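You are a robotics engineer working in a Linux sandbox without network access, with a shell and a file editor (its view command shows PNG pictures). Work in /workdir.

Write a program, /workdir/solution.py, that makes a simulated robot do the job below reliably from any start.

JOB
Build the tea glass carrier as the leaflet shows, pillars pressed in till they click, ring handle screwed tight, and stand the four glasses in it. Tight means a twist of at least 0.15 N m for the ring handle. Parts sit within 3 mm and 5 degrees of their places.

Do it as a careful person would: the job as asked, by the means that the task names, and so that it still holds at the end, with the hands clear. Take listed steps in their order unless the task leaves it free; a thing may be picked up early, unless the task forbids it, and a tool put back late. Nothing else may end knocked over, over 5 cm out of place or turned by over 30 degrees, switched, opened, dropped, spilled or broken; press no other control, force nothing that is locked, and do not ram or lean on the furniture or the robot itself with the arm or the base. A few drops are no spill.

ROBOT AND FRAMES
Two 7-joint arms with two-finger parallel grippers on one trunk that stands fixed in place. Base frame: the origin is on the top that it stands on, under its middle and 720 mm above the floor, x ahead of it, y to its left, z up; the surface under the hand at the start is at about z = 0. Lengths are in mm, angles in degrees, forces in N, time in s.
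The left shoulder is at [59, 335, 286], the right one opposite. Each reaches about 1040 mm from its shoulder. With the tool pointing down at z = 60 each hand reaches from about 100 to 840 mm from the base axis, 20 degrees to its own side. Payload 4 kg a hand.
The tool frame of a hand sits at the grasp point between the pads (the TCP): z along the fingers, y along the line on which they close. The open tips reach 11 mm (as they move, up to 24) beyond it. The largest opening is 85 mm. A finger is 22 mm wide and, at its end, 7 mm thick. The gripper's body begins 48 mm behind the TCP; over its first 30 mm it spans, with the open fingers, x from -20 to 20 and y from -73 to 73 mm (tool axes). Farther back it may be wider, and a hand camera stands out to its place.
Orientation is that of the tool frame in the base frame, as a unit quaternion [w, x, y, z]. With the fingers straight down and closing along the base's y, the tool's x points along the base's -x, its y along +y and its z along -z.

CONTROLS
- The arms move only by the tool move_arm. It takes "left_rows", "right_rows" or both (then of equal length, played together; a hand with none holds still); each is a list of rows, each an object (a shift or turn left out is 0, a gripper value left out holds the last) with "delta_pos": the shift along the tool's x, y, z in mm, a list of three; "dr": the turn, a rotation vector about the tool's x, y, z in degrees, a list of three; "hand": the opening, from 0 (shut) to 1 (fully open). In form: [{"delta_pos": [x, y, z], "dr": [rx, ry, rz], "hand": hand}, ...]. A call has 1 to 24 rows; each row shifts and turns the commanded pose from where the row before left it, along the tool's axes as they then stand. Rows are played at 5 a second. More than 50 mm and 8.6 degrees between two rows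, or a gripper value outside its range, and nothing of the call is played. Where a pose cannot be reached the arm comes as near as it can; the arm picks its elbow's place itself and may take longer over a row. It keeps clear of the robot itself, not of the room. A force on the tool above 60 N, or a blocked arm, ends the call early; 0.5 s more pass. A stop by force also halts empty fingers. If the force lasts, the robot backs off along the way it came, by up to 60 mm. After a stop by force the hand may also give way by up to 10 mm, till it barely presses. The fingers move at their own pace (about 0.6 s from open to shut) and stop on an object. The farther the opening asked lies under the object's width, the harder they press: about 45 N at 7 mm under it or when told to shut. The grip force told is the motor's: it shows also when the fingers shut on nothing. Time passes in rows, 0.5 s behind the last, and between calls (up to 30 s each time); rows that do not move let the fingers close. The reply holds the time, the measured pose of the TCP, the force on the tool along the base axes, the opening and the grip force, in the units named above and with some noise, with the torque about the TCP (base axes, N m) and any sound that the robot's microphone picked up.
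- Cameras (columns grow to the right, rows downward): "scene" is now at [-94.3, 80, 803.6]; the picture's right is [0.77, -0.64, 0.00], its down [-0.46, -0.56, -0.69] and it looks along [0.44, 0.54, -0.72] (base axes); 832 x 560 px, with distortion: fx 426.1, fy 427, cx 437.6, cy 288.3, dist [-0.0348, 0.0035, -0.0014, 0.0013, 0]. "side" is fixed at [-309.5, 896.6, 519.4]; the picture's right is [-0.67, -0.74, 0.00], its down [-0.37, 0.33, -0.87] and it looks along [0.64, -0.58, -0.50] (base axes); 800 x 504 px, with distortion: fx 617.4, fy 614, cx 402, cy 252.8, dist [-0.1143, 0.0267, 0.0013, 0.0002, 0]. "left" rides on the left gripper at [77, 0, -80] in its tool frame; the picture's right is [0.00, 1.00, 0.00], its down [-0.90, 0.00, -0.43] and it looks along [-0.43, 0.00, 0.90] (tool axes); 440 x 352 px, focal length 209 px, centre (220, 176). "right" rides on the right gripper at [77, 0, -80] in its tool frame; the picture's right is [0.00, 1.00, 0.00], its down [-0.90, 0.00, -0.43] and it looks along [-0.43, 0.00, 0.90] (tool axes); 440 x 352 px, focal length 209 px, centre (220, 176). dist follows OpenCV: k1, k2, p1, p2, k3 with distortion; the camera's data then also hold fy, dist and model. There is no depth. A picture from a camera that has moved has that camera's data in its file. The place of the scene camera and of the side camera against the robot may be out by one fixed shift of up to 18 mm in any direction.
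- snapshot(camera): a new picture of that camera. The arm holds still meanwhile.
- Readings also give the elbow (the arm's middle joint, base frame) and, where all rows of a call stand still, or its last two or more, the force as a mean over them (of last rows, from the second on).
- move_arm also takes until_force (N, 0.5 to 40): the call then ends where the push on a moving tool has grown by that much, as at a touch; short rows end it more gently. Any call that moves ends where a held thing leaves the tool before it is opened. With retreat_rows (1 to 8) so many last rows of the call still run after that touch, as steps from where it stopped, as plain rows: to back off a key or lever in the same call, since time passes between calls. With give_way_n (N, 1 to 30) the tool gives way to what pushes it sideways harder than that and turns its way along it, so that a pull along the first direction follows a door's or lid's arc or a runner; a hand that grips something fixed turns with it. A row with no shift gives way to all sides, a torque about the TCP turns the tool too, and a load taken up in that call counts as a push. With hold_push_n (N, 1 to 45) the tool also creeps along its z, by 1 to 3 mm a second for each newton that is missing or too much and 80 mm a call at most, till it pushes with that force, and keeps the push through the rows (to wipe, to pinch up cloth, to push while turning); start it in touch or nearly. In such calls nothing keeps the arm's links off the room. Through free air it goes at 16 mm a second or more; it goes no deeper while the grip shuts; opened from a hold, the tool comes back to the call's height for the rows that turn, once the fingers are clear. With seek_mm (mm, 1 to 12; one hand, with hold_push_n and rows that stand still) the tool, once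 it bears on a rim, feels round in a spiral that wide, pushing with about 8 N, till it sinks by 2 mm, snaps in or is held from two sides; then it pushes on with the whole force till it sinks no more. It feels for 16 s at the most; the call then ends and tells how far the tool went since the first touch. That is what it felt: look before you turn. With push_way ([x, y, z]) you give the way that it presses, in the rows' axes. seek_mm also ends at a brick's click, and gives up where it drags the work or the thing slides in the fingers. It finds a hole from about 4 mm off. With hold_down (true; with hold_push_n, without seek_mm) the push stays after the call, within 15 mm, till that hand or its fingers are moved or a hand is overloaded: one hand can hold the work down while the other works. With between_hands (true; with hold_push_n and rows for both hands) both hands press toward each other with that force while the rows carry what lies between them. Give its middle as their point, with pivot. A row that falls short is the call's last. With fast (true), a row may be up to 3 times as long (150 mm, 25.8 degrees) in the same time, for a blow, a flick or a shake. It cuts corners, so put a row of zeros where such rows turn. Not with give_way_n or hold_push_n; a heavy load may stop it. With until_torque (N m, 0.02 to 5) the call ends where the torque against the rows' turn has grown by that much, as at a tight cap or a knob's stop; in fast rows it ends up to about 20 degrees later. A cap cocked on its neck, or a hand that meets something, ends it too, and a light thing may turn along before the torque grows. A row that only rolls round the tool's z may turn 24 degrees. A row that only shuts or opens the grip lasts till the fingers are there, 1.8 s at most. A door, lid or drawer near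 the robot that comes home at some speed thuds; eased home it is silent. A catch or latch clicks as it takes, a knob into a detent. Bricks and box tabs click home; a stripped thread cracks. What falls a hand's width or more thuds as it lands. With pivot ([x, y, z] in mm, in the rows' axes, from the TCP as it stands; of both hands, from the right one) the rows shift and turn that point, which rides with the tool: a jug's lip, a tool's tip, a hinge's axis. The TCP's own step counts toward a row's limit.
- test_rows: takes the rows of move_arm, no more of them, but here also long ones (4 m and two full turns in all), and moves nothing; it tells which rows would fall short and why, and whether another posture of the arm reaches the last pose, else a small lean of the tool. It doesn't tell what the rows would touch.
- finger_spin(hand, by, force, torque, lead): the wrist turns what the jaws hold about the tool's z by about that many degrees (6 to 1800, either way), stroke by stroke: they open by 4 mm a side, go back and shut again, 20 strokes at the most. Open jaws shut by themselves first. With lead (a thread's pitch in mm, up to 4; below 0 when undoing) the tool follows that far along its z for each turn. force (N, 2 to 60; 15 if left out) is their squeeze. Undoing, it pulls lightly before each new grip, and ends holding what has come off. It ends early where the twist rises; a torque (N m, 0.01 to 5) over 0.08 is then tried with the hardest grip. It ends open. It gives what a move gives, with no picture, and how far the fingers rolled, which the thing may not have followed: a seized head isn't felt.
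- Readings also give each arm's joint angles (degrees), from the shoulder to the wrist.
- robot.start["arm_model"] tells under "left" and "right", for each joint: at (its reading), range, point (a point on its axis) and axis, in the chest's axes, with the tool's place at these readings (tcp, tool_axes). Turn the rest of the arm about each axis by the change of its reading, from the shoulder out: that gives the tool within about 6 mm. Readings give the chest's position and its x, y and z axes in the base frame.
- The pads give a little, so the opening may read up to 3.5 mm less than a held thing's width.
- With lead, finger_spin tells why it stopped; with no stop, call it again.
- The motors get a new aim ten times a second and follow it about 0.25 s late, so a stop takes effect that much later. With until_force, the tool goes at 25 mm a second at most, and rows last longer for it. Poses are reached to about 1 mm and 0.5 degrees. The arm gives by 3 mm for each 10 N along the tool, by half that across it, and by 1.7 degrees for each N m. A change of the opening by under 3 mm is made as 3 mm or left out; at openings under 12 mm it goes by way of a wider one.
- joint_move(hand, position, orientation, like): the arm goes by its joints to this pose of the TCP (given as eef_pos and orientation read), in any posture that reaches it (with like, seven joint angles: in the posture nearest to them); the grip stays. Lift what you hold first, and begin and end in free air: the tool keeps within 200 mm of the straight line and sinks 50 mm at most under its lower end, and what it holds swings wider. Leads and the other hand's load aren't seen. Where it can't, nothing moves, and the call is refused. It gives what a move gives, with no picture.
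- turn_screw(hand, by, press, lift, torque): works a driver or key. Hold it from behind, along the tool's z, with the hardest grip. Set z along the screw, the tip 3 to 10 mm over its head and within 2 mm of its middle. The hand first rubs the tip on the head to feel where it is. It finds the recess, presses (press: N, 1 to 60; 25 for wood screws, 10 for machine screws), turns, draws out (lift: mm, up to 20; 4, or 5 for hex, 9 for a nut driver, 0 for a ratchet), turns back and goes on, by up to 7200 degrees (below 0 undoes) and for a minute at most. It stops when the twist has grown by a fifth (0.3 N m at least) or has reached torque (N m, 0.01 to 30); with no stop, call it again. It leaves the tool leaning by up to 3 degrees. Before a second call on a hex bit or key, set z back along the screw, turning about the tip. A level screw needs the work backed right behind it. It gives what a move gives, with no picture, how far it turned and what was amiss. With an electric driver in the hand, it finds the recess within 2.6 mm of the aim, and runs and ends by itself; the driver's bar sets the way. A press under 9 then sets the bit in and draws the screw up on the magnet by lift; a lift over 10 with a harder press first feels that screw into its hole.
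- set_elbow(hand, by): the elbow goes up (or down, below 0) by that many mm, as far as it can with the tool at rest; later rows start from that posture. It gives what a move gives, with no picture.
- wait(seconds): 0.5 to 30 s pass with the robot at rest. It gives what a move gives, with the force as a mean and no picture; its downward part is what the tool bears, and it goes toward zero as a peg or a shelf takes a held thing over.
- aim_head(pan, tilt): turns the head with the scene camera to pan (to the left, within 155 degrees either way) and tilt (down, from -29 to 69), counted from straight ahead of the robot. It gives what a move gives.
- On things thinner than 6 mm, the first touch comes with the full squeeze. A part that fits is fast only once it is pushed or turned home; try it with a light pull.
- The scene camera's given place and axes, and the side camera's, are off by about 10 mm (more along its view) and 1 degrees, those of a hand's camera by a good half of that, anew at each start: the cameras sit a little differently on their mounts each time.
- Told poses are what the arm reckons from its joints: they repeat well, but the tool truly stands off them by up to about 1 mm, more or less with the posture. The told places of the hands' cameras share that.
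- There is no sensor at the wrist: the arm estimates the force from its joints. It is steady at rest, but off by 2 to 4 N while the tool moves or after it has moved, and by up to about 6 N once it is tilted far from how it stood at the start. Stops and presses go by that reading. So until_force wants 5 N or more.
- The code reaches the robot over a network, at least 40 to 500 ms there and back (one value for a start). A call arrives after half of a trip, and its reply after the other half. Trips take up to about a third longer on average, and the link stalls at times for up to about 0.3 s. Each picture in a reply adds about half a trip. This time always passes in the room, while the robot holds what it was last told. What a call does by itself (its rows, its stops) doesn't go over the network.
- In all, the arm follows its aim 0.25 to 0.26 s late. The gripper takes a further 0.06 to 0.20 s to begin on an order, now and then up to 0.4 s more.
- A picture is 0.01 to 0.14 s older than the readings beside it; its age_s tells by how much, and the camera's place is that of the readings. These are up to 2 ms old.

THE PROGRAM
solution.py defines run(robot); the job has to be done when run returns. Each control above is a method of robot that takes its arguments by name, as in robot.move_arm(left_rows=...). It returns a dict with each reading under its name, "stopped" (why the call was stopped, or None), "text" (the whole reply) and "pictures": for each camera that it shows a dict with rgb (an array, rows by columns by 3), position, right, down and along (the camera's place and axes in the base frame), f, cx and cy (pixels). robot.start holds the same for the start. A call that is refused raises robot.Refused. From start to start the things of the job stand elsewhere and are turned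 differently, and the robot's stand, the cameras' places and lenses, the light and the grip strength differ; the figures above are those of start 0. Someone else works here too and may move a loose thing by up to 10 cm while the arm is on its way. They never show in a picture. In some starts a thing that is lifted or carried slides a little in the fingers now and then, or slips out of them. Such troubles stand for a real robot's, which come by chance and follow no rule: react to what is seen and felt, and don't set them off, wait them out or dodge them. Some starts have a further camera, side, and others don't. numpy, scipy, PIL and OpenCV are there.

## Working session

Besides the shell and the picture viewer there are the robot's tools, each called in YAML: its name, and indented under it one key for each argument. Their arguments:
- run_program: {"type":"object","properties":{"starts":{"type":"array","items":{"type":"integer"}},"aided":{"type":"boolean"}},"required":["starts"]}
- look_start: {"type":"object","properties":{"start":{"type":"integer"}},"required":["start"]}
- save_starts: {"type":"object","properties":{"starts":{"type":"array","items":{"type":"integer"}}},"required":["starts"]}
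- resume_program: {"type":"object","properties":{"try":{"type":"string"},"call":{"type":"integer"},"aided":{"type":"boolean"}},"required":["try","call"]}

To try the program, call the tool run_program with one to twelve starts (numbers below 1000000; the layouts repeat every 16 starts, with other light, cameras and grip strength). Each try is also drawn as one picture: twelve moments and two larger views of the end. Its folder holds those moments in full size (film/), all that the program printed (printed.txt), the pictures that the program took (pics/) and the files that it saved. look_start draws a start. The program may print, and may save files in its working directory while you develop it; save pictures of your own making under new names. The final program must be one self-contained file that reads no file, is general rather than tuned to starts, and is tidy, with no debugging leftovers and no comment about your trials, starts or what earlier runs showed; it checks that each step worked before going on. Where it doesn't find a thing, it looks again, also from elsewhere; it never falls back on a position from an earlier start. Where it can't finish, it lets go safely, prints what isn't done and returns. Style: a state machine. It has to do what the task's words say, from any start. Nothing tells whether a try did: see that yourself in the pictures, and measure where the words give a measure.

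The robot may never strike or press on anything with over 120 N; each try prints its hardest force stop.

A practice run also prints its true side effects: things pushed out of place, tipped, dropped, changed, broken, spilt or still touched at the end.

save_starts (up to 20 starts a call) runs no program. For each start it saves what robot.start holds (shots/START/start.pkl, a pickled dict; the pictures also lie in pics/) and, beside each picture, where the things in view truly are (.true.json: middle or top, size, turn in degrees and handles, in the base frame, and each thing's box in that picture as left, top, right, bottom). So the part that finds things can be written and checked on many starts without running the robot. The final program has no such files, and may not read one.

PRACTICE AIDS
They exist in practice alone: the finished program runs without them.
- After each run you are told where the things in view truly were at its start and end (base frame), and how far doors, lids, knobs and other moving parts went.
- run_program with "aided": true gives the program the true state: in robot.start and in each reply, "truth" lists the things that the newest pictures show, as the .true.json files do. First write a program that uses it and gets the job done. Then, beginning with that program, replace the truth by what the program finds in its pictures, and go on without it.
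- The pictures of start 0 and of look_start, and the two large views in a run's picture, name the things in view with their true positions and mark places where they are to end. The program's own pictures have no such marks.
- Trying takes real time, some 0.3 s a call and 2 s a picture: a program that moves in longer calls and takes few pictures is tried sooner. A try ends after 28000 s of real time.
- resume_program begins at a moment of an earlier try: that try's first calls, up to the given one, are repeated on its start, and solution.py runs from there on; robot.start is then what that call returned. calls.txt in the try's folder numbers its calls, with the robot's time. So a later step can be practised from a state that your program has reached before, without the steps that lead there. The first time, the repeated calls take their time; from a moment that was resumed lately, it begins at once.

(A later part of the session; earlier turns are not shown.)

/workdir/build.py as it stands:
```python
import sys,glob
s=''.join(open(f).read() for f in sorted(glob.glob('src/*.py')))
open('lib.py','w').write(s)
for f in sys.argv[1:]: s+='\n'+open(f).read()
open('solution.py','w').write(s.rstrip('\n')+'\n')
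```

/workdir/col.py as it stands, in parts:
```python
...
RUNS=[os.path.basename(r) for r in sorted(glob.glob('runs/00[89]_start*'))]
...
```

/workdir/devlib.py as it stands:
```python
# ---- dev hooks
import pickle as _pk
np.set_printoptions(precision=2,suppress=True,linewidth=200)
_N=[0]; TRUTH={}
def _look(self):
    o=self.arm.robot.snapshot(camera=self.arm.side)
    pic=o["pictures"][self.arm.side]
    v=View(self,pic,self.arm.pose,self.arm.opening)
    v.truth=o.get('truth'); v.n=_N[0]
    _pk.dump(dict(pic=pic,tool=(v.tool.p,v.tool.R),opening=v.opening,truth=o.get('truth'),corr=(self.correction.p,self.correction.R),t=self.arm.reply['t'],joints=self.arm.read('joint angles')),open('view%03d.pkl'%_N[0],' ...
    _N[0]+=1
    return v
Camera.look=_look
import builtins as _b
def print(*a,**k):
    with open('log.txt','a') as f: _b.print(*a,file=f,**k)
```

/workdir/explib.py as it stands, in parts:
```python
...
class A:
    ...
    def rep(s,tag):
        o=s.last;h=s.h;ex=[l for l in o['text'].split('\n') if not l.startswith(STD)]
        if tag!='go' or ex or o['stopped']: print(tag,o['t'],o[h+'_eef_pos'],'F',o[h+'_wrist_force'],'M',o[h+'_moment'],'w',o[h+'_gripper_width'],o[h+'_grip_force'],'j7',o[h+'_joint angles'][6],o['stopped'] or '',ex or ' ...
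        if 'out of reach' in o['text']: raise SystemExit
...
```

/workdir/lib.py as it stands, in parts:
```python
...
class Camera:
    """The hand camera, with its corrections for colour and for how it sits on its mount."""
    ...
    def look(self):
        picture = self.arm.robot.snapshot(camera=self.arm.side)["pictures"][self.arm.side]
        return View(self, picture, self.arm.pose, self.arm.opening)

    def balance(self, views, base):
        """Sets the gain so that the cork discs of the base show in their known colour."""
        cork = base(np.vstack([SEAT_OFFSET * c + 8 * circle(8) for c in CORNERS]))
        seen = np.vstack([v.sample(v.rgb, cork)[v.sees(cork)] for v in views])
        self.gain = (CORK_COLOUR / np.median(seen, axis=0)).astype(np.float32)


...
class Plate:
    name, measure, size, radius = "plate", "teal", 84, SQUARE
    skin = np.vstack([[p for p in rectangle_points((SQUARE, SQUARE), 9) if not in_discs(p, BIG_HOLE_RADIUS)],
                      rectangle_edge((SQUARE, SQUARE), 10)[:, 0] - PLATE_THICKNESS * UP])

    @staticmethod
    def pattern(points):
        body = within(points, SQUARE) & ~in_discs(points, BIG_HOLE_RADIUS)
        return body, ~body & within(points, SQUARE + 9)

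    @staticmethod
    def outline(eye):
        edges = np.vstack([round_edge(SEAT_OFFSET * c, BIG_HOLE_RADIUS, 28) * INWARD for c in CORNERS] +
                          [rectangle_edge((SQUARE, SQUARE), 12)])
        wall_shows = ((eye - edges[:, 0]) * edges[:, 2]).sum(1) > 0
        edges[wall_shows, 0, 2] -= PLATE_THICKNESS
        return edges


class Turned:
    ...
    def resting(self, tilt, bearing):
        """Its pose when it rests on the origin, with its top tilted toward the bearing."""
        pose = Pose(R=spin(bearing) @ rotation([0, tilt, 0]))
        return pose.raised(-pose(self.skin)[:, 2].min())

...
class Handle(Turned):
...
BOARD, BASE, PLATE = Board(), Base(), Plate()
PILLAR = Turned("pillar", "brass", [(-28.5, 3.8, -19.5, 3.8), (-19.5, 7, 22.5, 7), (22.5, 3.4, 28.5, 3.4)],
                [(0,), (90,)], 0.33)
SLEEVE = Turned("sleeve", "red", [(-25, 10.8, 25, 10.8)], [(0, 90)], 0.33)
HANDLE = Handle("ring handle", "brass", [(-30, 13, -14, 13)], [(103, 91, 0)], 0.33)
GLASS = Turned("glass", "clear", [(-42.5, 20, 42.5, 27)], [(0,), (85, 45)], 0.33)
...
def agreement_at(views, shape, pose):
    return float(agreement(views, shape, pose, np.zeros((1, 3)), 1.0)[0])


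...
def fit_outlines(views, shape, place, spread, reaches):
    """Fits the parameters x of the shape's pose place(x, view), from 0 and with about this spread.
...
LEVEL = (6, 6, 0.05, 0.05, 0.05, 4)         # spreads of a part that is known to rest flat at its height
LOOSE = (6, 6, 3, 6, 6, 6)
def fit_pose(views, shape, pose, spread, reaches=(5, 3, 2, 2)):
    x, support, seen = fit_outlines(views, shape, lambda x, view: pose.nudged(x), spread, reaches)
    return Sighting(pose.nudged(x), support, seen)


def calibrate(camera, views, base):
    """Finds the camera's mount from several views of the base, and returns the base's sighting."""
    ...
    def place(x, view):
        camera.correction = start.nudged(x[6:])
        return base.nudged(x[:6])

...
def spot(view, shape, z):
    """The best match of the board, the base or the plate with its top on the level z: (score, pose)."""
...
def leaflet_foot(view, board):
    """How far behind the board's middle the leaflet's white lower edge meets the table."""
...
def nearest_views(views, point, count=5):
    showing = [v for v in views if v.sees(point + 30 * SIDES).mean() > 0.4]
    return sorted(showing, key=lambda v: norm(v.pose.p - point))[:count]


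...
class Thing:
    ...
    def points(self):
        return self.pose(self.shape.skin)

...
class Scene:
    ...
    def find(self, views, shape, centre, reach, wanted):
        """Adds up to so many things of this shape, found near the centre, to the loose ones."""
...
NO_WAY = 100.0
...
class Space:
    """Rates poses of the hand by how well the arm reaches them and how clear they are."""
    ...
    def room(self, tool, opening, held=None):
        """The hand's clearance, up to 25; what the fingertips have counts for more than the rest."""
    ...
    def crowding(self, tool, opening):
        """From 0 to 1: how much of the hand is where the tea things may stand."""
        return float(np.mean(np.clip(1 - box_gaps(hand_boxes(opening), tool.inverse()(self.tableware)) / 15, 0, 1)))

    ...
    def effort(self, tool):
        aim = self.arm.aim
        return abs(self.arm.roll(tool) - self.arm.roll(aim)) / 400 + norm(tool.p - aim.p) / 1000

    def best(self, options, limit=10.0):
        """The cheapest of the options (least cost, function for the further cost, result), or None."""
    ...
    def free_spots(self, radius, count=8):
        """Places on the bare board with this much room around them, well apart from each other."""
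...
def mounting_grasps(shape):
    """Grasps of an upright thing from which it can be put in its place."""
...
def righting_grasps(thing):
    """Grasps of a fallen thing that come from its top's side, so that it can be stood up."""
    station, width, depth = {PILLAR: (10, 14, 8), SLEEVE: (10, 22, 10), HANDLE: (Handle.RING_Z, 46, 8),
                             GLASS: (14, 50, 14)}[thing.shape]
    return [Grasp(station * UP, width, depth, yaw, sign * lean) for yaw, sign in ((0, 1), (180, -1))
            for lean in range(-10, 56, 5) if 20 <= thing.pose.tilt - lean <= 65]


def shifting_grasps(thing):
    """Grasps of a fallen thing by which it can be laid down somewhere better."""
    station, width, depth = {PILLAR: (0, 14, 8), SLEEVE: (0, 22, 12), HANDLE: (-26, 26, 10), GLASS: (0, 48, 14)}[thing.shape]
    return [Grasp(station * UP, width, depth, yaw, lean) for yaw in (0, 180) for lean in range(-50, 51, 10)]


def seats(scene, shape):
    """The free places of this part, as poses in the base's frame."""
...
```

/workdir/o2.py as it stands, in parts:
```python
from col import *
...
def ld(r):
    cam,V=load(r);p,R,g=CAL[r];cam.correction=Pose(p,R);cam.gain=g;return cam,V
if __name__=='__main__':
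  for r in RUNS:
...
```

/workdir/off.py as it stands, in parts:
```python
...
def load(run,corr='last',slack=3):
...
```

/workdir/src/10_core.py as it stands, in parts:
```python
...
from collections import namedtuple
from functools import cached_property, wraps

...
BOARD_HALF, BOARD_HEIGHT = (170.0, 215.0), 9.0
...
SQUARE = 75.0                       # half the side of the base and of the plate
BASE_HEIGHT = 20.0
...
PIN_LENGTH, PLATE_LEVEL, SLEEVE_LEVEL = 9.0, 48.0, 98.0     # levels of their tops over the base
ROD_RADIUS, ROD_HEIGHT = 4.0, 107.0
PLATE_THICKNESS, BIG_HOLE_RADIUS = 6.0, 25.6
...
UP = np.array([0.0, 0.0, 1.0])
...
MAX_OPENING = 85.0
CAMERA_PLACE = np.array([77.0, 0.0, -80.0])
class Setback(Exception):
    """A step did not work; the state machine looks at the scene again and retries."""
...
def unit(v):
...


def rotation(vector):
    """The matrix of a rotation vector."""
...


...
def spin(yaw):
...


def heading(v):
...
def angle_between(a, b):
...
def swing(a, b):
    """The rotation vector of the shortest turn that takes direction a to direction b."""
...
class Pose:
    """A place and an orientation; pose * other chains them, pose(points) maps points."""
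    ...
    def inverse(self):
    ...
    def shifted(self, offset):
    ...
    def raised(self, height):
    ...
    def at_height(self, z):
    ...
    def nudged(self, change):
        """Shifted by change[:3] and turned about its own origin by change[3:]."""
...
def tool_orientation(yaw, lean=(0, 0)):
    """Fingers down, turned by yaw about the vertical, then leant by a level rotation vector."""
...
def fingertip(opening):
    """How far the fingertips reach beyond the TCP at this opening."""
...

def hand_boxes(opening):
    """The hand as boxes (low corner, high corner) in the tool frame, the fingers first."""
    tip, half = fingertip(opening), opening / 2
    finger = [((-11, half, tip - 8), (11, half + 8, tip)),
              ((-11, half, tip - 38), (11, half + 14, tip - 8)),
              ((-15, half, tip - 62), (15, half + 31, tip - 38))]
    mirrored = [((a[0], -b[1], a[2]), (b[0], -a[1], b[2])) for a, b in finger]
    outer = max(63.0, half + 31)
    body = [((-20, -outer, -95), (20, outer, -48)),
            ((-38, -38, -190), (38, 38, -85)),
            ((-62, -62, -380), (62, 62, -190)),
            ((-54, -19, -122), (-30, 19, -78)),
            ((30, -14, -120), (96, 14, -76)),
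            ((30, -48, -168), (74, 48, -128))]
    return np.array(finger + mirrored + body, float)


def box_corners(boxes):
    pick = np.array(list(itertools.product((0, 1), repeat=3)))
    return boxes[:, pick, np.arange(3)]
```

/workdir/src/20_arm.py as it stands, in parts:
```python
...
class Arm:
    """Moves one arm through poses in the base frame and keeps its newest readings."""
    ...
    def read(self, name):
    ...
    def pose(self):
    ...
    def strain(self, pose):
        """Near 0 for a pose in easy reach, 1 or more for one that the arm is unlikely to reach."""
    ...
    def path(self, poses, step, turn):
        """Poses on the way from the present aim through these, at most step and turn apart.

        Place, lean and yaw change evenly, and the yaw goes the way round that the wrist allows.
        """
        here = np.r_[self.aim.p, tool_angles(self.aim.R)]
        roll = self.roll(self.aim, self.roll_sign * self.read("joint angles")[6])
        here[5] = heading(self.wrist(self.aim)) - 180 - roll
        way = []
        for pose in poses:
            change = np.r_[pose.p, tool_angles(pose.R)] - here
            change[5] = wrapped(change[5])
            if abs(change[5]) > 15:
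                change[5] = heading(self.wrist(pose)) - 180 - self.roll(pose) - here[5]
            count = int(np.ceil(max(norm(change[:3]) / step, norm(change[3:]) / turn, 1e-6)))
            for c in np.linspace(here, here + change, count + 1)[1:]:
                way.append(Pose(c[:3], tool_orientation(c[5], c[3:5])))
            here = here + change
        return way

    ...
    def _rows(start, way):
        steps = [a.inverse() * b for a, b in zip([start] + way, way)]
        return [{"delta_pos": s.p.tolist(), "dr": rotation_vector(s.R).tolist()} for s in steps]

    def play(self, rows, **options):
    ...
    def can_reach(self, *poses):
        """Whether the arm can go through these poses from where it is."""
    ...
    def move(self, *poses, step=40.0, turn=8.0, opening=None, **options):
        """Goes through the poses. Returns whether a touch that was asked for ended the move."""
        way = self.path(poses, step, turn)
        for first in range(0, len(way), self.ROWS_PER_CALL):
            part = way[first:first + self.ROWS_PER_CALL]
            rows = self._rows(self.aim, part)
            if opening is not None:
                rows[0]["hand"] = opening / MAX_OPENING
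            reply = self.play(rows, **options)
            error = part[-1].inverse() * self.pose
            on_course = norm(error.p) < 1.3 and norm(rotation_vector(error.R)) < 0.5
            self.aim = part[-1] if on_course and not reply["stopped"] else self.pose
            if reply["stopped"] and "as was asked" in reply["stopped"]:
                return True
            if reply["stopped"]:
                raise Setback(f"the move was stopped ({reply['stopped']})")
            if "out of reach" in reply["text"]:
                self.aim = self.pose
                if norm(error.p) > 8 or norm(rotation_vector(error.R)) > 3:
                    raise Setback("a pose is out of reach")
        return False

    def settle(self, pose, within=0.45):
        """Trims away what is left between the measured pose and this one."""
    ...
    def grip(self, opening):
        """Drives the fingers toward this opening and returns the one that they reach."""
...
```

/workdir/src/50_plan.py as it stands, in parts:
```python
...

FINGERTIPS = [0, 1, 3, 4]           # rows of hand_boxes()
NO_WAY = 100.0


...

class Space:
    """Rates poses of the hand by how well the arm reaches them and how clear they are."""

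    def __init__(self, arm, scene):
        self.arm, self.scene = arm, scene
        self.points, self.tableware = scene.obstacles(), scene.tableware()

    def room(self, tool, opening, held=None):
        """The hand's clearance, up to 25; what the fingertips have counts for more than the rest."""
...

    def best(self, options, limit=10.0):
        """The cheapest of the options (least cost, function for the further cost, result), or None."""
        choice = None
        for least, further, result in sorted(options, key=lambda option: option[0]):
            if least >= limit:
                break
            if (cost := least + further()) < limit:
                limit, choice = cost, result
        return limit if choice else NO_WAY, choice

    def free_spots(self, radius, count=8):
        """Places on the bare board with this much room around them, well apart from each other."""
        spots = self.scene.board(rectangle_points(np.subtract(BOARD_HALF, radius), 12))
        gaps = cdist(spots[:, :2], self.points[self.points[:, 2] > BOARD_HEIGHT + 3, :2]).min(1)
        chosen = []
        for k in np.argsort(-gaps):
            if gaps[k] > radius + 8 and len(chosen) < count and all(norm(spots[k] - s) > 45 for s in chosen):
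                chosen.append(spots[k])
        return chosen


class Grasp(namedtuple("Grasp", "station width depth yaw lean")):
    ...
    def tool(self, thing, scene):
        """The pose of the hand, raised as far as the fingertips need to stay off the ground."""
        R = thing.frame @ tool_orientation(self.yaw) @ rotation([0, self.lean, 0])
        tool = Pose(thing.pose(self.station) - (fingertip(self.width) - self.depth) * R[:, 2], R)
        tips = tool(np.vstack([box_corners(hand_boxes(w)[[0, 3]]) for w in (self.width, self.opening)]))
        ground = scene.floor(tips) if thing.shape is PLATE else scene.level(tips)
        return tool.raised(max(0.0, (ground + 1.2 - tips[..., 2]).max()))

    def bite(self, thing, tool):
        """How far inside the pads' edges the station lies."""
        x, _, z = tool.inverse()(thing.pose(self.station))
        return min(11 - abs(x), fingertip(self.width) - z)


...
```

```bash
cd /workdir && cat > src/60_hand.py <<'E'
# ---------------------------------------------------------------------------------------------
# Skills of the working hand
# ---------------------------------------------------------------------------------------------

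class Hand:
    SIGHT = unit([-0.33, 0, 1])         # in the tool frame: toward the part of the picture above the fingers

    def __init__(self, arm, camera, scene):
        self.arm, self.camera, self.scene = arm, camera, scene
        self.held = None                # a thing with its pose in the tool frame
        self.grasp = None

    def space(self):
        return Space(self.arm, self.scene)

    def travel(self, goal, opening=None):
        """Goes up, over and down to the goal, as low as the things on the way allow."""
        space, here = self.space(), self.arm.aim
        width = max(opening or 0, self.arm.opening)
        for height in np.arange(max(here.p[2], goal.p[2]), 520, 15):
            way = [here.at_height(height), goal.at_height(height)]
            over = [p for p in self.arm.path(way, 25, 12) if p.p[2] > height - 0.1]
            if all(space.room(p, width, self.held) > 18 and space.crowding(p, width) < 0.02 and
                   self.arm.strain(p) < 1.3 for p in over):
                break
            if height > 330:
                break
        self.arm.move(*way, goal, step=30 if self.held else 45, opening=opening)

    def look_at(self, target, distance, count, taken=()):
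        """Takes so many pictures of the target, each from a side that the others do not show."""
        views, space = [], self.space()
        for _ in range(count):
            options = []
            for yaw, side, lean in itertools.product(range(0, 360, 30), (-20, 0, 20), (-30, -15, 0, 15, 30, 45)):
                R = tool_orientation(yaw) @ rotation([side, lean, 0])
                sight = R @ self.SIGHT
                tool = Pose(target - distance * sight - R @ CAMERA_PLACE, R)
                novelty = min([angle_between(sight, target - v.pose.p) for v in [*taken, *views]] + [40])
                least = (40 - novelty) / 15 + max(0.0, angle_between(sight, -UP) - 22) / 10 + space.effort(tool)
                options.append((least, partial(space.cost, tool, MAX_OPENING), tool))
            _, tool = space.best(options)
            if tool and self.arm.can_reach(tool):
                self.travel(tool, MAX_OPENING)
                views.append(self.camera.look())
        return views

    def refit(self, thing, views):
        """Measures a loose thing again in these pictures; the newest of them has to show it."""
        flat = thing.pose.tilt < 1
        if not views:
            raise Setback(f"the {thing.shape.name} cannot be looked at")
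        sighting = fit_pose(views, thing.shape, thing.pose, LEVEL if flat else LOOSE, (7, 4, 3, 2, 2))
        score = agreement_at(views[-1:], thing.shape, sighting.pose)
        print('refit', thing.shape.name, sighting.pose.p, 'd', sighting.pose.p - thing.pose.p, 'tilt %.1f sup %.2f n %d score %.2f' % (sighting.pose.tilt, sighting.support, sighting.seen, score))  # DEV
        if score < 0.7 * thing.shape.least_score:
            raise Setback(f"the {thing.shape.name} is not where it was")
        thing.pose = sighting.pose

    def refit_base(self, views):
        sighting = fit_pose(views, BASE, self.scene.base, LEVEL, (6, 3, 2))
        print('base', sighting.pose.p, '%.2f sup %.2f n %d' % (sighting.pose.yaw, sighting.support, sighting.seen))  # DEV
        if sighting.support < 0.5:
            raise Setback("the base is not where it was")
        self.scene.base = sighting.pose

    def pick(self, thing, grasp, views):
        """Takes a last look at the thing from above the grasp, grips it and lifts it."""
        arm = self.arm
        rise = thing.points[:, 2].max() + 45 - grasp.tool(thing, self.scene).p[2]
        self.travel(grasp.tool(thing, self.scene).raised(rise + 25), MAX_OPENING)
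        self.refit(thing, views + [self.camera.look()])
        tool = grasp.tool(thing, self.scene)
        arm.move(tool.raised(rise), opening=grasp.opening)
        arm.move(tool.raised(rise - 18))
        arm.settle(tool.raised(rise - 18))
        if arm.move(tool, step=5, until_force=9):
            raise Setback(f"the fingers met something on their way to the {thing.shape.name}")
        arm.settle(tool)
        width = arm.grip(grasp.width - (4 if thing.shape is GLASS else 12))
        print('gripped', width, arm.read('grip_force'), arm.read('wrist_force'), arm.pose.p - tool.p)  # DEV
        self.scene.loose.remove(thing)
        if not -4.5 < width - grasp.width < 3 or (thing.shape is GLASS and arm.read("grip_force") < 10):
            arm.grip(grasp.opening)
            raise Setback(f"the fingers did not close on the {thing.shape.name}")
        hold = arm.pose.inverse() * thing.pose
        if thing.shape is not PLATE:
            hold = hold.nudged(np.r_[0, 0, 0, swing(hold.axis, hold.axis * [1, 0, 1])])
        self.held, self.grasp = Thing(thing.shape, hold.shifted([0, -hold(grasp.station)[1], 0])), grasp
        arm.move(tool.raised(14), step=5)

    def refit_held(self, views):
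        held = self.held
        x, support, seen = fit_outlines(views, held.shape, lambda x, v: v.tool * held.pose.nudged(x),
                                        (1.5, 0.5, 1.5, 0.5, 2, 0.5), (5, 3, 2, 2))
        print('held', held.shape.name, held.pose.p, x, 'sup %.2f n %d' % (support, seen), self.arm.opening)  # DEV

    def tool_for(self, pose):
        """The pose of the hand that puts the held thing at this pose."""
        return pose * self.held.pose.inverse()

    def let_go(self):
        arm, rise = self.arm, self.held.shape.radius * 0 + 45
        arm.aim = arm.pose
        arm.grip(self.grasp.opening - 6)
        self.held = None
        arm.move(arm.aim.raised(rise), step=15)

    def lower(self, tool, force=7):
        """Goes down to this pose or to the first touch, and returns how far short of it the hand is."""
        self.arm.move(tool.raised(-2.5), step=4, until_force=force)
        print('lower', self.arm.pose.p - tool.p, self.arm.read('wrist_force'), self.arm.reply['stopped'], self.arm.reply['text'].split('heard')[1:])  # DEV
        return self.arm.pose.p[2] - tool.p[2]

    def set_down(self, pose):
        """Puts the held thing down on the board at this pose, and returns it."""
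        shape = self.held.shape
        self.travel(self.tool_for(pose).raised(14))
        self.refit_held([self.camera.look()])
        if self.lower(self.tool_for(pose).raised(-3)) > 12:
            raise Setback(f"the {shape.name} met something on its way down")
        self.let_go()
        self.scene.loose.append(Thing(shape, pose))
        return self.scene.loose[-1]

    def insert(self, seat):
        """Lowers the held part into its seat; returns how far above it the part comes to rest."""
        shape, arm = self.held.shape, self.arm
        entry = ENTRY[shape]

        def tool(height):
            return self.tool_for(self.scene.base * seat).raised(height)

        self.travel(tool(entry + 50))
        views = [self.camera.look()]
        self.refit_base(views)
        arm.move(tool(entry + 7))
        views.append(self.camera.look())
        self.refit_base(views)
        self.refit_held(views)
        arm.settle(tool(entry + 4), 0.3)
        return self.lower(tool(0))

    def press_home(self):
        """Presses the held pillar down until it clicks, and returns whether it did."""
        arm = self.arm
        arm.move(arm.aim.raised(-16), step=1.5, until_force=27)
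        print('press', arm.pose.p, arm.reply['stopped'], arm.reply['text'].split('heard')[1:])  # DEV
        return "snap" in arm.reply["text"]


ENTRY = {PILLAR: PIN_LENGTH, PLATE: ROD_HEIGHT - PLATE_LEVEL + PLATE_THICKNESS, SLEEVE: ROD_HEIGHT - PLATE_LEVEL,
         HANDLE: ROD_HEIGHT - SLEEVE_LEVEL, GLASS: PLATE_LEVEL}


E
cat > src/70_job.py <<'E'
# ---------------------------------------------------------------------------------------------
# The job, as a state machine: each state is a method that returns the next one
# ---------------------------------------------------------------------------------------------

STEPS = [PILLAR] * 4 + [PLATE, SLEEVE, HANDLE] + [GLASS] * 4


class Job:
    def __init__(self, robot):
        self.robot = robot
        self.arm = Arm(robot, "left")
        self.camera = Camera(self.arm)
        self.scene = self.hand = self.target = self.plan = None
        self.views = []
        self.setbacks = 0

    def run(self, state=None):
        state = state or self.make_room
        while state:
            print('==', state.__name__, self.arm.reply['t'])  # DEV
            try:
                state = state()
            except (Setback, self.robot.Refused) as trouble:
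                print(f"Setback: {trouble}.")
                self.setbacks += 1
                state = None

    @property
    def wanted(self):
        return STEPS[len(self.scene.mounted)]

    def make_room(self):
        other = Arm(self.robot, "right")
        other.move(other.pose.at_height(max(330, other.pose.p[2])), Pose([330, -330, 360], tool_orientation(-60)))
        return self.find_board

    def find_board(self):
        arm, camera = self.arm, self.camera
        arm.move(arm.aim.at_height(380), Pose([420, 290, 400], tool_orientation(180)), opening=MAX_OPENING)
        view = camera.look()
        score, base = spot(view, BASE, BOARD_HEIGHT + BASE_HEIGHT)
        self.views = [view]
        bearing = heading(base.p - arm.shoulder)
        for roll, lean in ((-120, 0), (-40, 0), (0, 20), (0, -20), (40, 0), (120, 0)):
            R = tool_orientation(bearing - 180 - roll, spin(bearing)[:2, :2] @ [0, -lean])
            arm.move(Pose(base.p - 175 * R[:, 2], R))
            self.views.append(camera.look())
        base = calibrate(camera, self.views, base)
        camera.slack = 3
        camera.balance(self.views, base.pose)
        board = fit_pose([view], BOARD, spot(view, BOARD, BOARD_HEIGHT)[1], LEVEL, (8, 5, 3, 2)).pose
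        self.scene = Scene(board, leaflet_foot(view, board), base.pose)
        self.hand = Hand(arm, camera, self.scene)
        print(base.pose.p, base.support, board.p, self.scene.leaflet)  # DEV
        return self.survey

    def survey(self):
        scene = self.scene
        views = self.views
        for corner in ((110, -130), (-90, -130), (-150, 150), (-20, 150), (130, 150)):
            views = views + self.hand.look_at(scene.board([*corner, 25]), 310, 2)
        scene.loose = []
        score, plate = spot(views[0], PLATE, 25)
        scene.loose.append(Thing(PLATE, fit_pose(nearest_views(views, plate.p), PLATE, plate, LEVEL, (10, 6, 3, 2)).pose))
        for shape in (PILLAR, SLEEVE, HANDLE, GLASS):
            scene.find(views, shape, scene.board.p, 340, STEPS.count(shape))
        for t in scene.loose: print(t.shape.name, t.pose.p, round(t.pose.tilt), round(t.score, 2))  # DEV
        return self.choose

    def choose(self):
        if len(self.scene.mounted) == len(STEPS):
            return None
        things = [t for t in self.scene.loose if t.shape is self.wanted]
        self.target = max(things, key=lambda t: (t.upright, t.score))
        return self.fetch

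    def fetch(self):
        hand, thing = self.hand, self.target
        views = hand.look_at(thing.pose.p, 200, 1 if thing.pose.tilt < 1 else 3)
        hand.refit(thing, views)
        self.plan = plan(hand.space(), thing)
        if not self.plan:
            raise Setback(f"the hand finds no way to the {thing.shape.name}")
        print('plan', self.plan.kind, self.plan.grasp, self.plan.goal.p, round(self.plan.goal.yaw))  # DEV
        hand.pick(thing, self.plan.grasp, views)
        return self.mount if self.plan.kind == "mount" else self.put_down

    def put_down(self):
        self.target = self.hand.set_down(self.plan.goal)
        return self.fetch

    def mount(self):
        hand, shape = self.hand, self.wanted
        seat = self.scene.base.inverse() * self.plan.goal
        short = hand.insert(seat)
        if shape is HANDLE:
            return self.tighten
        if short > 3:
            raise Setback(f"the {shape.name} does not go in")
        if shape is PILLAR and not hand.press_home():
            raise Setback("the pillar did not click")
        hand.let_go()
        self.scene.mounted.append(Thing(shape, seat))
        return self.choose

    def tighten(self):
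        arm = self.arm
        for stroke in range(3):
            start = arm.pose
            r = arm.play([{"delta_pos": [0, 0, 2.5]}, {}])
            print('pre', arm.pose.p, arm.read('wrist_force'), arm.read('moment'), arm.read('joint angles')[6])
            for k in range(2):
                r = arm.play([{"dr": [0, 0, 15]}] * 6, until_torque=0.25)
                print('turn', arm.pose.p, arm.read('wrist_force'), arm.read('moment'), arm.read('joint angles')[6], r['stopped'], r['text'].split('heard')[1:])
            self.camera.look()
            arm.play([{"delta_pos": [0, 0, -2.5]}])
            arm.grip(70)
            arm.play([{"dr": [0, 0, -22.5]}] * 8)
            print(arm.grip(0))


def run(robot):
    Job(robot).run()
E
cat >> src/50_plan.py <<'E'
Plan = namedtuple("Plan", "kind grasp goal")


def pick_cost(space, thing, grasp):
    tool = grasp.tool(thing, space.scene)
    bite = grasp.bite(thing, tool)
    if bite < 2.5:
        return NO_WAY
    return space.cost(tool, grasp.opening) + space.effort(tool) + (max(0.0, 6 - bite) / 2.5) ** 2


def best_goal(space, hold, opening, goals, further=lambda goal: 0.0):
    """The cost and the best of these poses for a thing that has the pose hold in the hand."""
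    def cost(goal, tool):
        cost = space.cost(tool, opening)
        return cost + further(goal) if cost < NO_WAY else cost

    tools = [goal * hold.inverse() for goal in goals]
    return space.best([(1.5 * space.arm.strain(tool) ** 2 + space.effort(tool) / 2, partial(cost, goal, tool), goal)
                       for goal, tool in zip(goals, tools)])


def goals_for(space, shape, kind):
    scene = space.scene
    if kind == "mount":
        goals = [scene.base * seat for seat in seats(scene, shape)]
        if shape is HANDLE:
            goals = [g for g in goals]
        return goals
    if kind == "stand":
        return [shape.resting(0, yaw).shifted(spot) for spot in space.free_spots(shape.radius + 12)
                for yaw in range(0, 360, 20)]
    return [shape.resting(shape.tilts[-1][0], yaw).shifted(spot) for spot in space.free_spots(shape.half + 12)
            for yaw in range(0, 360, 30)]


def plan(space, thing):
    """How to grip the thing and where to take it: to its seat, onto its foot, or to a better place."""
    shape = thing.shape

    def righting_cost(goal):
        laid = Thing(shape, goal)
        return min([pick_cost(space, laid, g) for g in righting_grasps(laid) if abs(g.lean) == 40] + [NO_WAY])

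    if thing.upright:
        kinds = [("mount", mounting_grasps(shape))]
    else:
        kinds = [("stand", righting_grasps(thing)), ("lay", shifting_grasps(thing))]
    for kind, grasps in kinds:
        goals, chosen = goals_for(space, shape, kind), {}

        def cost(grasp):
            if (first := pick_cost(space, thing, grasp)) >= NO_WAY:
                return first
            hold = grasp.tool(thing, space.scene).inverse() * thing.pose
            key = grasp.lean if thing.upright and shape not in (PLATE, HANDLE) and grasp.yaw % 15 == 0 else id(grasp)
            further = righting_cost if kind == "lay" else lambda goal: 0.0
            if shape is HANDLE and kind == "mount":
                further = lambda goal: abs(space.arm.roll(goal * hold.inverse()) + 100) / 20
            if key not in chosen:
                chosen[key] = best_goal(space, hold, grasp.opening, goals, further)[0]
            return first + chosen[key]

        total, grasp = space.best([(abs(g.lean) / 15 if thing.upright else 0.0, partial(cost, g), g) for g in grasps], 8.0 if kind == "stand" else 14.0)
        print(kind, 'cost', total)  # DEV
        if grasp:
            hold = grasp.tool(thing, space.scene).inverse() * thing.pose
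            further = righting_cost if kind == "lay" else lambda goal: 0.0
            if shape is HANDLE and kind == "mount":
                further = lambda goal: abs(space.arm.roll(goal * hold.inverse()) + 100) / 20
            return Plan(kind, grasp, best_goal(space, hold, grasp.opening, goals, further)[1])


E
python3 - <<'E'
s=open('/workdir/src/10_core.py').read()
s=s.replace("cached_property, wraps","cached_property, partial, wraps")
open('/workdir/src/10_core.py','w').write(s)
s=open('/workdir/src/20_arm.py').read()
s=s.replace('''        way = self.path(poses, step, turn)
        for first''','''        way = self.path(poses, step, turn)
        way += way[-1:] * (not options)
        for first''')
open('/workdir/src/20_arm.py','w').write(s)
s=open('/workdir/src/35_shapes.py').read()
s=s.replace('''name, measure, size, radius = "plate", "teal", 84, SQUARE''','''name, measure, size, radius, least_score = "plate", "teal", 84, SQUARE, 0.33''')
s=s.replace("[(0, 90)], 0.33","[(90, 0)], 0.33")
open('/workdir/src/35_shapes.py','w').write(s)
E
cat > simlite.py <<'E'
# offline planner check with a scene made from the truth of a survey run
from o2 import *
import pickle
class FakeRobot:
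    Refused=RuntimeError
    def __init__(s,n): s.start=pickle.load(open(f'shots/{n}/start.pkl','rb'))
def scene_of(r):
    cam,V=ld(r)
    s,board=spot(V[0],BOARD,9);board=fit_pose(V[:1],BOARD,board,LEVEL,(8,5,3,2)).pose
    sc=Scene(board,leaflet_foot(V[0],board),fit_pose(V[:7],BASE,spot(V[0],BASE,29)[1],LEVEL).pose);sc.loose.append(Thing(PLATE,fit_pose([V[0],V[12]],PLATE,spot(V[0],PLATE,25)[1],LEVEL,(10,6,3,2)).pose))
    for sh in (PILLAR,SLEEVE,HANDLE,GLASS): sc.find(V,sh,board.p,340,STEPS.count(sh))
    return (board.p,board.R),sc.leaflet,(sc.base.p,sc.base.R),[(t.shape.name,t.pose.p,t.pose.R) for t in sc.loose]
SH={s.name:s for s in STEPS}
def get(r):
    f=f'scene_{r}.pkl'
    if not os.path.exists(f): pickle.dump(scene_of(r),open(f,'wb'))
    b,l,ba,T=pickle.load(open(f,'rb'));sc=Scene(Pose(*b),l,Pose(*ba));sc.loose=[Thing(SH[n],Pose(p,R)) for n,p,R in T];return sc
import lib;lib.print=lambda *a:LOG.append(a);LOG=[]
if __name__=='__main__':
  for r in [r for r in RUNS if r.split('start')[1] in sys.argv[1:]]:
    sc=get(r);arm=Arm(FakeRobot(int(r.split('start')[1])%16),'left');arm.aim=Pose([400,225,200],tool_orientation(170));print(r,len(sc.loose))
    for sh in STEPS:
        th=max([t for t in sc.loose if t.shape is sh],key=lambda t:t.upright)
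        for k in range(4):
            t=time.time();p=plan(Space(arm,sc),th)
            if not p: print('  NO PLAN',sh.name,th.pose.p,LOG[-2:]);break
            tool=p.grasp.tool(th,sc);t2=p.goal*(tool.inverse()*th.pose).inverse()
            print('  %s %s (%d,%d) c%.1f lean %d roll %d>%d bite %.1f -> (%d,%d) %.0fs'%(sh.name[:5],p.kind,*th.pose.p[:2],LOG[-1][2],p.grasp.lean,arm.roll(tool),arm.roll(t2),p.grasp.bite(th,tool),*p.goal.p[:2],time.time()-t))
            th.pose=p.goal
            if p.kind=='mount':break
        sc.loose.remove(th);sc.mounted.append(Thing(sh,sc.base.inverse()*th.pose))
E
python3 build.py; python3 simlite.py 16 14 & python3 simlite.py 19 27 > o.txt; wait; cat o.txt
```

```text
008_start16 11
  pilla mount (272,251) c1.0 lean -10 roll 6>-3 bite 10.5 -> (493,424) 0s
  pilla mount (271,306) c1.1 lean -10 roll -6>42 bite 10.5 -> (429,360) 0s
  pilla mount (217,251) c1.7 lean -20 roll 1>-5 bite 10.5 -> (429,488) 0s
  pilla mount (217,306) c1.9 lean -20 roll -6>-83 bite 10.5 -> (365,424) 0s
  plate mount (248,424) c1.1 lean -8 roll 17>10 bite 7.0 -> (429,424) 0s
  sleev mount (504,250) c0.3 lean 0 roll -10>-1 bite 11.0 -> (429,424) 0s
  NO PLAN ring handle [397.09 287.41  17.31] [('stand', 'cost', 100.0), ('lay', 'cost', 100.0)]
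  glass mount (383,579) c0.5 lean 0 roll 6>-6 bite 11.0 -> (389,384) 0s
  glass mount (309,604) c0.6 lean 0 roll -13>21 bite 11.0 -> (469,384) 0s
  glass stand (551,560) c1.3 lean 10 roll 28>63 bite 11.0 -> (449,599) 0s
  glass mount (449,599) c0.6 lean 0 roll -10>-27 bite 11.0 -> (469,464) 0s
  glass stand (106,594) c1.5 lean -45 roll -55>-80 bite 11.0 -> (473,247) 1s
  glass mount (473,247) c0.4 lean 0 roll -6>66 bite 11.0 -> (389,464) 0s
009_start14 11
  pilla mount (271,107) c0.4 lean 0 roll -1>19 bite 10.5 -> (428,161) 0s
  pilla mount (271,52) c0.4 lean 0 roll -7>25 bite 10.5 -> (364,224) 0s
  pilla mount (216,52) c0.4 lean 0 roll 0>30 bite 10.5 -> (492,225) 0s
  pilla mount (216,107) c0.4 lean 0 roll -10>37 bite 10.5 -> (428,289) 0s
  plate mount (247,225) c0.9 lean -8 roll -21>-13 bite 7.0 -> (428,225) 0s
  sleev mount (481,23) c0.3 lean 0 roll -6>-1 bite 11.0 -> (428,225) 0s
  ring  stand (526,60) c3.4 lean 50 roll -67>-10 bite 4.2 -> (429,70) 0s
  ring  mount (429,70) c1.4 lean 0 roll 74>-106 bite 5.5 -> (428,225) 0s
  glass mount (390,359) c1.1 lean -10 roll -9>-8 bite 11.0 -> (468,265) 0s
  glass mount (298,380) c1.1 lean -10 roll -3>8 bite 11.0 -> (468,185) 0s
  glass mount (206,343) c2.0 lean -20 roll 1>78 bite 11.0 -> (388,184) 0s
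  glass stand (547,378) c1.0 lean 10 roll 6>-61 bite 11.0 -> (473,48) 0s
  glass mount (473,48) c1.3 lean -10 roll -4>-141 bite 11.0 -> (388,264) 0s
009_start19 11
  pilla mount (216,2) c0.5 lean 0 roll -19>17 bite 10.5 -> (365,174) 0s
  pilla mount (271,57) c0.4 lean 0 roll -7>13 bite 10.5 -> (429,110) 0s
  pilla mount (271,2) c0.4 lean 0 roll -12>24 bite 10.5 -> (493,174) 0s
  pilla mount (216,57) c0.8 lean 0 roll 0>-104 bite 10.5 -> (429,238) 0s
  plate mount (248,175) c0.8 lean 0 roll -35>-21 bite 7.0 -> (429,174) 0s
  sleev lay (536,19) c1.8 lean 10 roll 148>-81 bite 7.1 -> (347,44) 1s
  sleev stand (347,44) c0.7 lean -30 roll 80>-37 bite 6.0 -> (489,-17) 1s
  sleev mount (489,-17) c0.4 lean 0 roll -4>-8 bite 11.0 -> (429,174) 0s
  ring  lay (409,0) c3.8 lean 20 roll 87>-141 bite 6.5 -> (353,49) 1s
  ring  stand (353,49) c3.9 lean -40 roll 30>-127 bite 3.1 -> (255,175) 0s
  ring  mount (255,175) c2.1 lean 0 roll 30>-98 bite 5.5 -> (429,174) 0s
  glass mount (429,292) c1.1 lean -10 roll -59>3 bite 11.0 -> (469,134) 0s
  glass mount (298,329) c1.2 lean -10 roll -13>-117 bite 11.0 -> (389,214) 0s
  glass mount (206,338) c2.0 lean -20 roll 0>-37 bite 11.0 -> (469,214) 0s
  glass stand (547,318) c1.0 lean 10 roll 0>-62 bite 11.0 -> (473,-1) 0s
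  glass mount (473,-1) c1.4 lean -10 roll -8>95 bite 11.0 -> (389,134) 0s
009_start27 11
  pilla mount (221,1) c0.5 lean 0 roll -19>12 bite 10.5 -> (314,174) 0s
  pilla mount (221,56) c0.4 lean 0 roll -15>9 bite 10.5 -> (378,110) 0s
  pilla mount (166,56) c0.4 lean 0 roll -9>22 bite 10.5 -> (442,174) 0s
  pilla mount (166,1) c0.5 lean 0 roll -12>28 bite 10.5 -> (378,238) 0s
  plate mount (198,174) c1.1 lean -8 roll -35>-21 bite 7.0 -> (378,174) 0s
  sleev mount (370,56) c0.4 lean 0 roll 47>-11 bite 11.0 -> (378,174) 0s
  ring  lay (454,-8) c4.9 lean -20 roll 26>124 bite 6.5 -> (337,1) 1s
  ring  stand (337,1) c2.1 lean 50 roll -86>22 bite 3.6 -> (146,175) 0s
  NO PLAN ring handle [146.72 175.24  39.  ] [('stand', 'cost', np.float64(2.1477151203507585)), ('mount', 'cost', 100.0)]
  glass mount (248,329) c1.5 lean -10 roll -1>-16 bite 11.0 -> (418,214) 0s
  glass mount (340,356) c0.2 lean 0 roll -10>-8 bite 11.0 -> (338,214) 0s
  glass mount (162,328) c2.8 lean -30 roll -1>0 bite 11.0 -> (418,134) 0s
  glass stand (499,345) c1.0 lean 10 roll 0>-75 bite 11.0 -> (422,-1) 0s
  glass mount (422,-1) c0.4 lean 0 roll -13>-80 bite 11.0 -> (338,134) 0s
```

```bash
cd /workdir && python3 - <<'E'
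s=open('src/10_core.py').read()
a=s.index('def hand_boxes');b=s.index('def box_corners')
s=s[:a]+'''@lru_cache(maxsize=64)
def hand_boxes(opening):
    """The hand as boxes (low corner, high corner) in the tool frame, those of the fingertips first."""
    tip, half = fingertip(opening), opening / 2

    def span(z):
        return np.interp(z, (-85, tip - 46), (max(68, half + 31), half + 31))

    finger = [((-11, half, tip - 8), (11, half + 8, tip)),
              ((-11, half, tip - 38), (11, half + 14, tip - 8)),
              ((-15, half, tip - 52), (15, span(tip - 52), tip - 38)),
              ((-17, half, -48), (17, span(-48), tip - 52))]
    fingers = [box for a, b in finger for box in ((a, b), ((a[0], -b[1], a[2]), (b[0], -a[1], b[2])))]
    body = [((-20, -span(low), low), (20, span(low), high)) for low, high in ((-62, -48), (-100, -62))]
    body += [((-38, -38, -190), (38, 38, -85)),
             ((-62, -62, -380), (62, 62, -190)),
             ((-54, -19, -122), (-30, 19, -78)),
             ((30, -14, -120), (96, 14, -76)),
             ((30, -48, -168), (74, 48, -128))]
    return np.array(fingers + body, float)


'''+s[b:]
s=s.replace("cached_property, partial","cache, cached_property, lru_cache, partial")
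open('src/10_core.py','w').write(s)
s=open('src/50_plan.py').read()
s=s.replace("FINGERTIPS = [0, 1, 3, 4]           #","FINGERTIPS = slice(0, 4)            #").replace("hand_boxes(w)[[0, 3]]","hand_boxes(w)[:2]")
a=s.index('        return tool.raised(max(0.0, (ground');b=s.index('    def bite')
s=s[:a]+'''        rise = max(0.0, (ground + 1.2 - tips[..., 2]).max())
        level = unit(R[:, 0] * [1, 1, 0])
        shifts = sorted(np.linspace(-rise, rise, 11), key=abs)
        return max((tool.shifted(rise * UP + shift * level) for shift in shifts),
                   key=lambda pose: round(min(6.0, self.bite(thing, pose)), 1))

'''+s[b:]
a=s.index('Plan = namedtuple')
s=s[:a]+'''class Kind(Enum):
    MOUNT = "put it in its place"
    STAND = "stand it on its foot"
    LAY = "lay it down where it can be stood up from"


def pick_cost(space, thing, grasp):
    tool = grasp.tool(thing, space.scene)
    bite = grasp.bite(thing, tool)
    if bite < 2.5:
        return NO_WAY
    return space.cost(tool, grasp.opening) + (max(0.0, 6 - bite) / 2.5) ** 2


class Errand:
    """Rates the places to which a part of this shape can be taken."""

    def __init__(self, space, shape, kind):
        self.space, self.shape, self.kind = space, shape, kind
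        if kind is Kind.MOUNT:
            self.goals = [space.scene.base * seat for seat in seats(space.scene, shape)]
        elif kind is Kind.STAND:
            self.goals = [shape.resting(0, yaw).shifted(spot) for spot in space.free_spots(shape.radius + 12)
                          for yaw in range(0, 360, 20)]
        else:
            self.goals = [shape.resting(shape.tilts[-1][0], yaw).shifted(spot)
                          for spot in space.free_spots(shape.half + 8) for yaw in range(0, 360, 30)]
        self.next_pick = cache(self.next_pick)

    def next_pick(self, goal):
        """The cost of taking the part up again from this goal."""
        thing = Thing(self.shape, goal)
        if self.kind is Kind.MOUNT:
            return 0.0
        if self.kind is Kind.STAND:
            grasps = [g for g in mounting_grasps(self.shape) if g.lean == 0 and g.yaw % 90 == 0]
        else:
            grasps = [g for g in righting_grasps(thing) if g.lean in (-40, 45, 50)]
        return min(pick_cost(self.space, thing, grasp) for grasp in grasps)

    def best_goal(self, hold, opening):
        """The cost and the pose of the best goal for a part that has the pose hold in the hand."""
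        space, options = self.space, []

        def further(goal, tool):
            cost = space.cost(tool, opening)
            return cost if cost >= NO_WAY else cost + self.next_pick(goal)

        for goal in self.goals:
            tool = goal * hold.inverse()
            least = space.effort(tool) / 2 + min(NO_WAY, space.arm.strain(tool) ** 4)
            if self.shape is HANDLE and self.kind is Kind.MOUNT:
                least += abs(space.arm.roll(tool) - FIRST_ROLL) / 15
            options.append((least, partial(further, goal, tool), goal))
        return cheapest(options)


def plan(space, thing):
    """How to grip the thing and what to do with it: (grasp, kind), or None."""
    if thing.upright:
        kinds = [(Kind.MOUNT, mounting_grasps(thing.shape), 16)]
    else:
        kinds = [(Kind.STAND, righting_grasps(thing), 7), (Kind.LAY, shifting_grasps(thing), 16),
                 (Kind.STAND, righting_grasps(thing), 16)]
    for kind, grasps, limit in kinds:
        errand, options = Errand(space, thing.shape, kind), []
        for grasp in grasps:
            tool = grasp.tool(thing, space.scene)
            least = pick_cost(space, thing, grasp) + space.effort(tool)
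            least += 0 if kind is Kind.STAND else abs(grasp.lean) / 15
            goal = partial(errand.best_goal, tool.inverse() * thing.pose, grasp.opening)
            options.append((least, lambda goal=goal: goal()[0], grasp))
        for _ in range(6):
            total, grasp = cheapest(options, limit)
            print(kind.name, 'cost', total)  # DEV
            if not grasp:
                break
            tool = grasp.tool(thing, space.scene)
            if space.arm.can_reach(tool.at_height(max(200, space.arm.aim.p[2])), tool):
                return grasp, kind
            options = [option for option in options if option[2] is not grasp]
    return None


'''
a=s.index('    def best(self');b=s.index('    def free_spots')
s=s[:a]+s[b:]
s=s.replace('''class Space:''','''def cheapest(options, limit=16.0):
    """The cost and the result of the best of the options (least cost, function for the further cost, result)."""
    best = (NO_WAY, None)
    for least, further, result in sorted(options, key=lambda option: option[0]):
        if least >= limit - 0.2:
            break
        if (cost := least + further()) < limit:
            limit, best = cost, (cost, result)
    return best


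class Space:''').replace("NO_WAY = 100.0","NO_WAY = 100.0\nFIRST_ROLL = -120.0                 # of the wrist, as the ring handle is set on the rod")
open('src/50_plan.py','w').write(s)
s=open('src/10_core.py').read()
s=s.replace("from functools","from enum import Enum\nfrom functools")
open('src/10_core.py','w').write(s)
s=open('src/60_hand.py').read()
s=s.replace("space.best(options)","cheapest(options)")
open('src/60_hand.py','w').write(s)
s=open('src/70_job.py').read()
a=s.index("        self.plan = plan(");b=s.index("        short = hand.insert")
s=s[:a]+'''        found = plan(hand.space(), thing)
        if not found:
            raise Setback(f"the hand finds no way to the {thing.shape.name}")
        grasp, self.kind = found
        print('plan', self.kind.name, grasp)  # DEV
        hand.pick(thing, grasp, views)
        return self.mount if self.kind is Kind.MOUNT else self.put_down

    def goal(self):
        hand = self.hand
        _, goal = Errand(hand.space(), hand.held.shape, self.kind).best_goal(hand.held.pose, hand.grasp.opening)
        if not goal:
            raise Setback(f"the hand finds no place for the {hand.held.shape.name}")
        print('goal', goal.p, round(goal.yaw))  # DEV
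        return goal

    def put_down(self):
        self.target = self.hand.set_down(self.goal())
        return self.fetch

    def mount(self):
        hand, shape = self.hand, self.wanted
        seat = self.scene.base.inverse() * self.goal()
'''+s[b:]
s=s.replace("self.target = self.plan = None","self.target = self.kind = None")
open('src/70_job.py','w').write(s)
s=open('simlite.py').read()
a=s.index("            tool=p.grasp.tool")
s=s[:a]+'''            g,kind=p;tool=g.tool(th,sc);hold=tool.inverse()*th.pose;c=LOG[-1][2];sc.loose.remove(th);goal=Errand(Space(arm,sc),sh,kind).best_goal(hold,g.opening)[1];sc.loose.append(th);t2=goal*hold.inverse()
            if c>2 or kind!=Kind.MOUNT or time.time()-t>2: print('  %s %s (%d,%d) c%.1f lean %d roll %d>%d bite %.1f -> (%d,%d) %.0fs'%(sh.name[:5],kind.name,*th.pose.p[:2],c,g.lean,arm.roll(tool),arm.roll(t2),g.bite(th,tool),*goal.p[:2],time.time()-t))
            th.pose=goal
            if kind==Kind.MOUNT:break
        sc.loose.remove(th);sc.mounted.append(Thing(sh,sc.base.inverse()*th.pose))
'''
s=s.replace("import lib;","Arm.can_reach=lambda *a:True\nimport lib;")
open('simlite.py','w').write(s)
E
python3 build.py; python3 simlite.py 16 14 17 31 26 & python3 simlite.py 19 27 20 25 7 > o.txt; wait; cat o.txt
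```

```text
008_start16 11
  NO PLAN ring handle [397.09 287.41  17.31] [('LAY', 'cost', 100.0), ('STAND', 'cost', 100.0)]
  glass STAND (551,560) c1.3 lean 10 roll 28>60 bite 11.0 -> (473,599) 0s
  glass STAND (106,594) c1.5 lean -35 roll -62>56 bite 11.0 -> (473,599) 0s
008_start26 11
  ring  LAY (401,60) c1.5 lean 0 roll -30>-47 bite 10.0 -> (382,47) 0s
  ring  STAND (382,47) c3.5 lean -45 roll -27>-100 bite 4.4 -> (382,81) 0s
  glass STAND (120,424) c2.4 lean 55 roll 156>-6 bite 11.0 -> (411,400) 0s
009_start14 11
  ring  STAND (526,60) c2.3 lean 45 roll -65>-28 bite 3.2 -> (382,34) 0s
  glass STAND (547,378) c1.0 lean 10 roll 6>-61 bite 11.0 -> (473,48) 0s
009_start17 11
  ring  LAY (515,47) c6.2 lean -10 roll 27>-36 bite 3.4 -> (474,47) 0s
  ring  STAND (474,47) c2.0 lean -40 roll 125>-94 bite 4.7 -> (429,81) 1s
  glass MOUNT (184,396) c2.3 lean -20 roll -2>78 bite 11.0 -> (389,183) 0s
009_start31 11
  ring  LAY (484,19) c2.4 lean -10 roll -133>-30 bite 4.9 -> (428,48) 0s
  ring  STAND (428,48) c2.3 lean -40 roll -26>-95 bite 4.7 -> (429,83) 0s
  glass LAY (127,406) c3.7 lean -40 roll 15>-27 bite 11.0 -> (401,61) 0s
  glass STAND (401,61) c1.0 lean 30 roll -58>6 bite 11.0 -> (353,401) 1s
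009_start19 11
  sleev LAY (536,19) c2.0 lean 0 roll 145>-74 bite 8.8 -> (348,40) 1s
  sleev STAND (348,40) c0.7 lean -35 roll 76>-36 bite 6.0 -> (489,-17) 0s
  ring  LAY (409,0) c2.5 lean -10 roll -100>-44 bite 7.7 -> (382,-1) 1s
  ring  STAND (382,-1) c1.8 lean -40 roll -32>-70 bite 4.7 -> (475,-3) 0s
  glass MOUNT (206,338) c2.1 lean -20 roll 0>72 bite 11.0 -> (389,134) 0s
  glass STAND (547,318) c1.0 lean 10 roll 0>-62 bite 11.0 -> (473,-1) 0s
009_start20 11
  ring  LAY (489,54) c0.9 lean 0 roll -86>-33 bite 10.0 -> (473,46) 0s
  ring  STAND (473,46) c2.0 lean -40 roll 125>-83 bite 4.7 -> (381,69) 1s
  glass MOUNT (192,394) c2.1 lean -20 roll -3>78 bite 11.0 -> (388,183) 0s
  glass STAND (549,368) c1.0 lean 10 roll 6>-58 bite 11.0 -> (472,47) 0s
009_start25 11
  ring  LAY (511,8) c4.0 lean 0 roll -85>-33 bite 7.1 -> (474,48) 1s
  ring  STAND (474,48) c2.0 lean -40 roll 125>-95 bite 4.7 -> (429,82) 1s
  glass MOUNT (188,364) c2.4 lean -30 roll -7>70 bite 11.0 -> (388,185) 0s
009_start27 11
  ring  LAY (454,-8) c4.9 lean -20 roll 26>-43 bite 6.5 -> (377,-2) 1s
  ring  STAND (377,-2) c1.7 lean -40 roll -32>-94 bite 4.7 -> (331,20) 0s
  glass MOUNT (162,328) c2.9 lean -30 roll -1>60 bite 11.0 -> (338,134) 0s
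  glass STAND (499,345) c1.0 lean 10 roll 0>-75 bite 11.0 -> (422,-1) 0s
009_start7 11
  ring  LAY (395,15) c3.4 lean 0 roll 14>-49 bite 10.0 -> (383,46) 1s
  ring  STAND (383,46) c3.0 lean -45 roll -27>-100 bite 4.4 -> (384,81) 0s
  glass MOUNT (190,386) c2.4 lean -30 roll -10>70 bite 11.0 -> (389,183) 0s
```

```bash
cd /workdir && python3 build.py devlib.py
```

```text
(no output)
```

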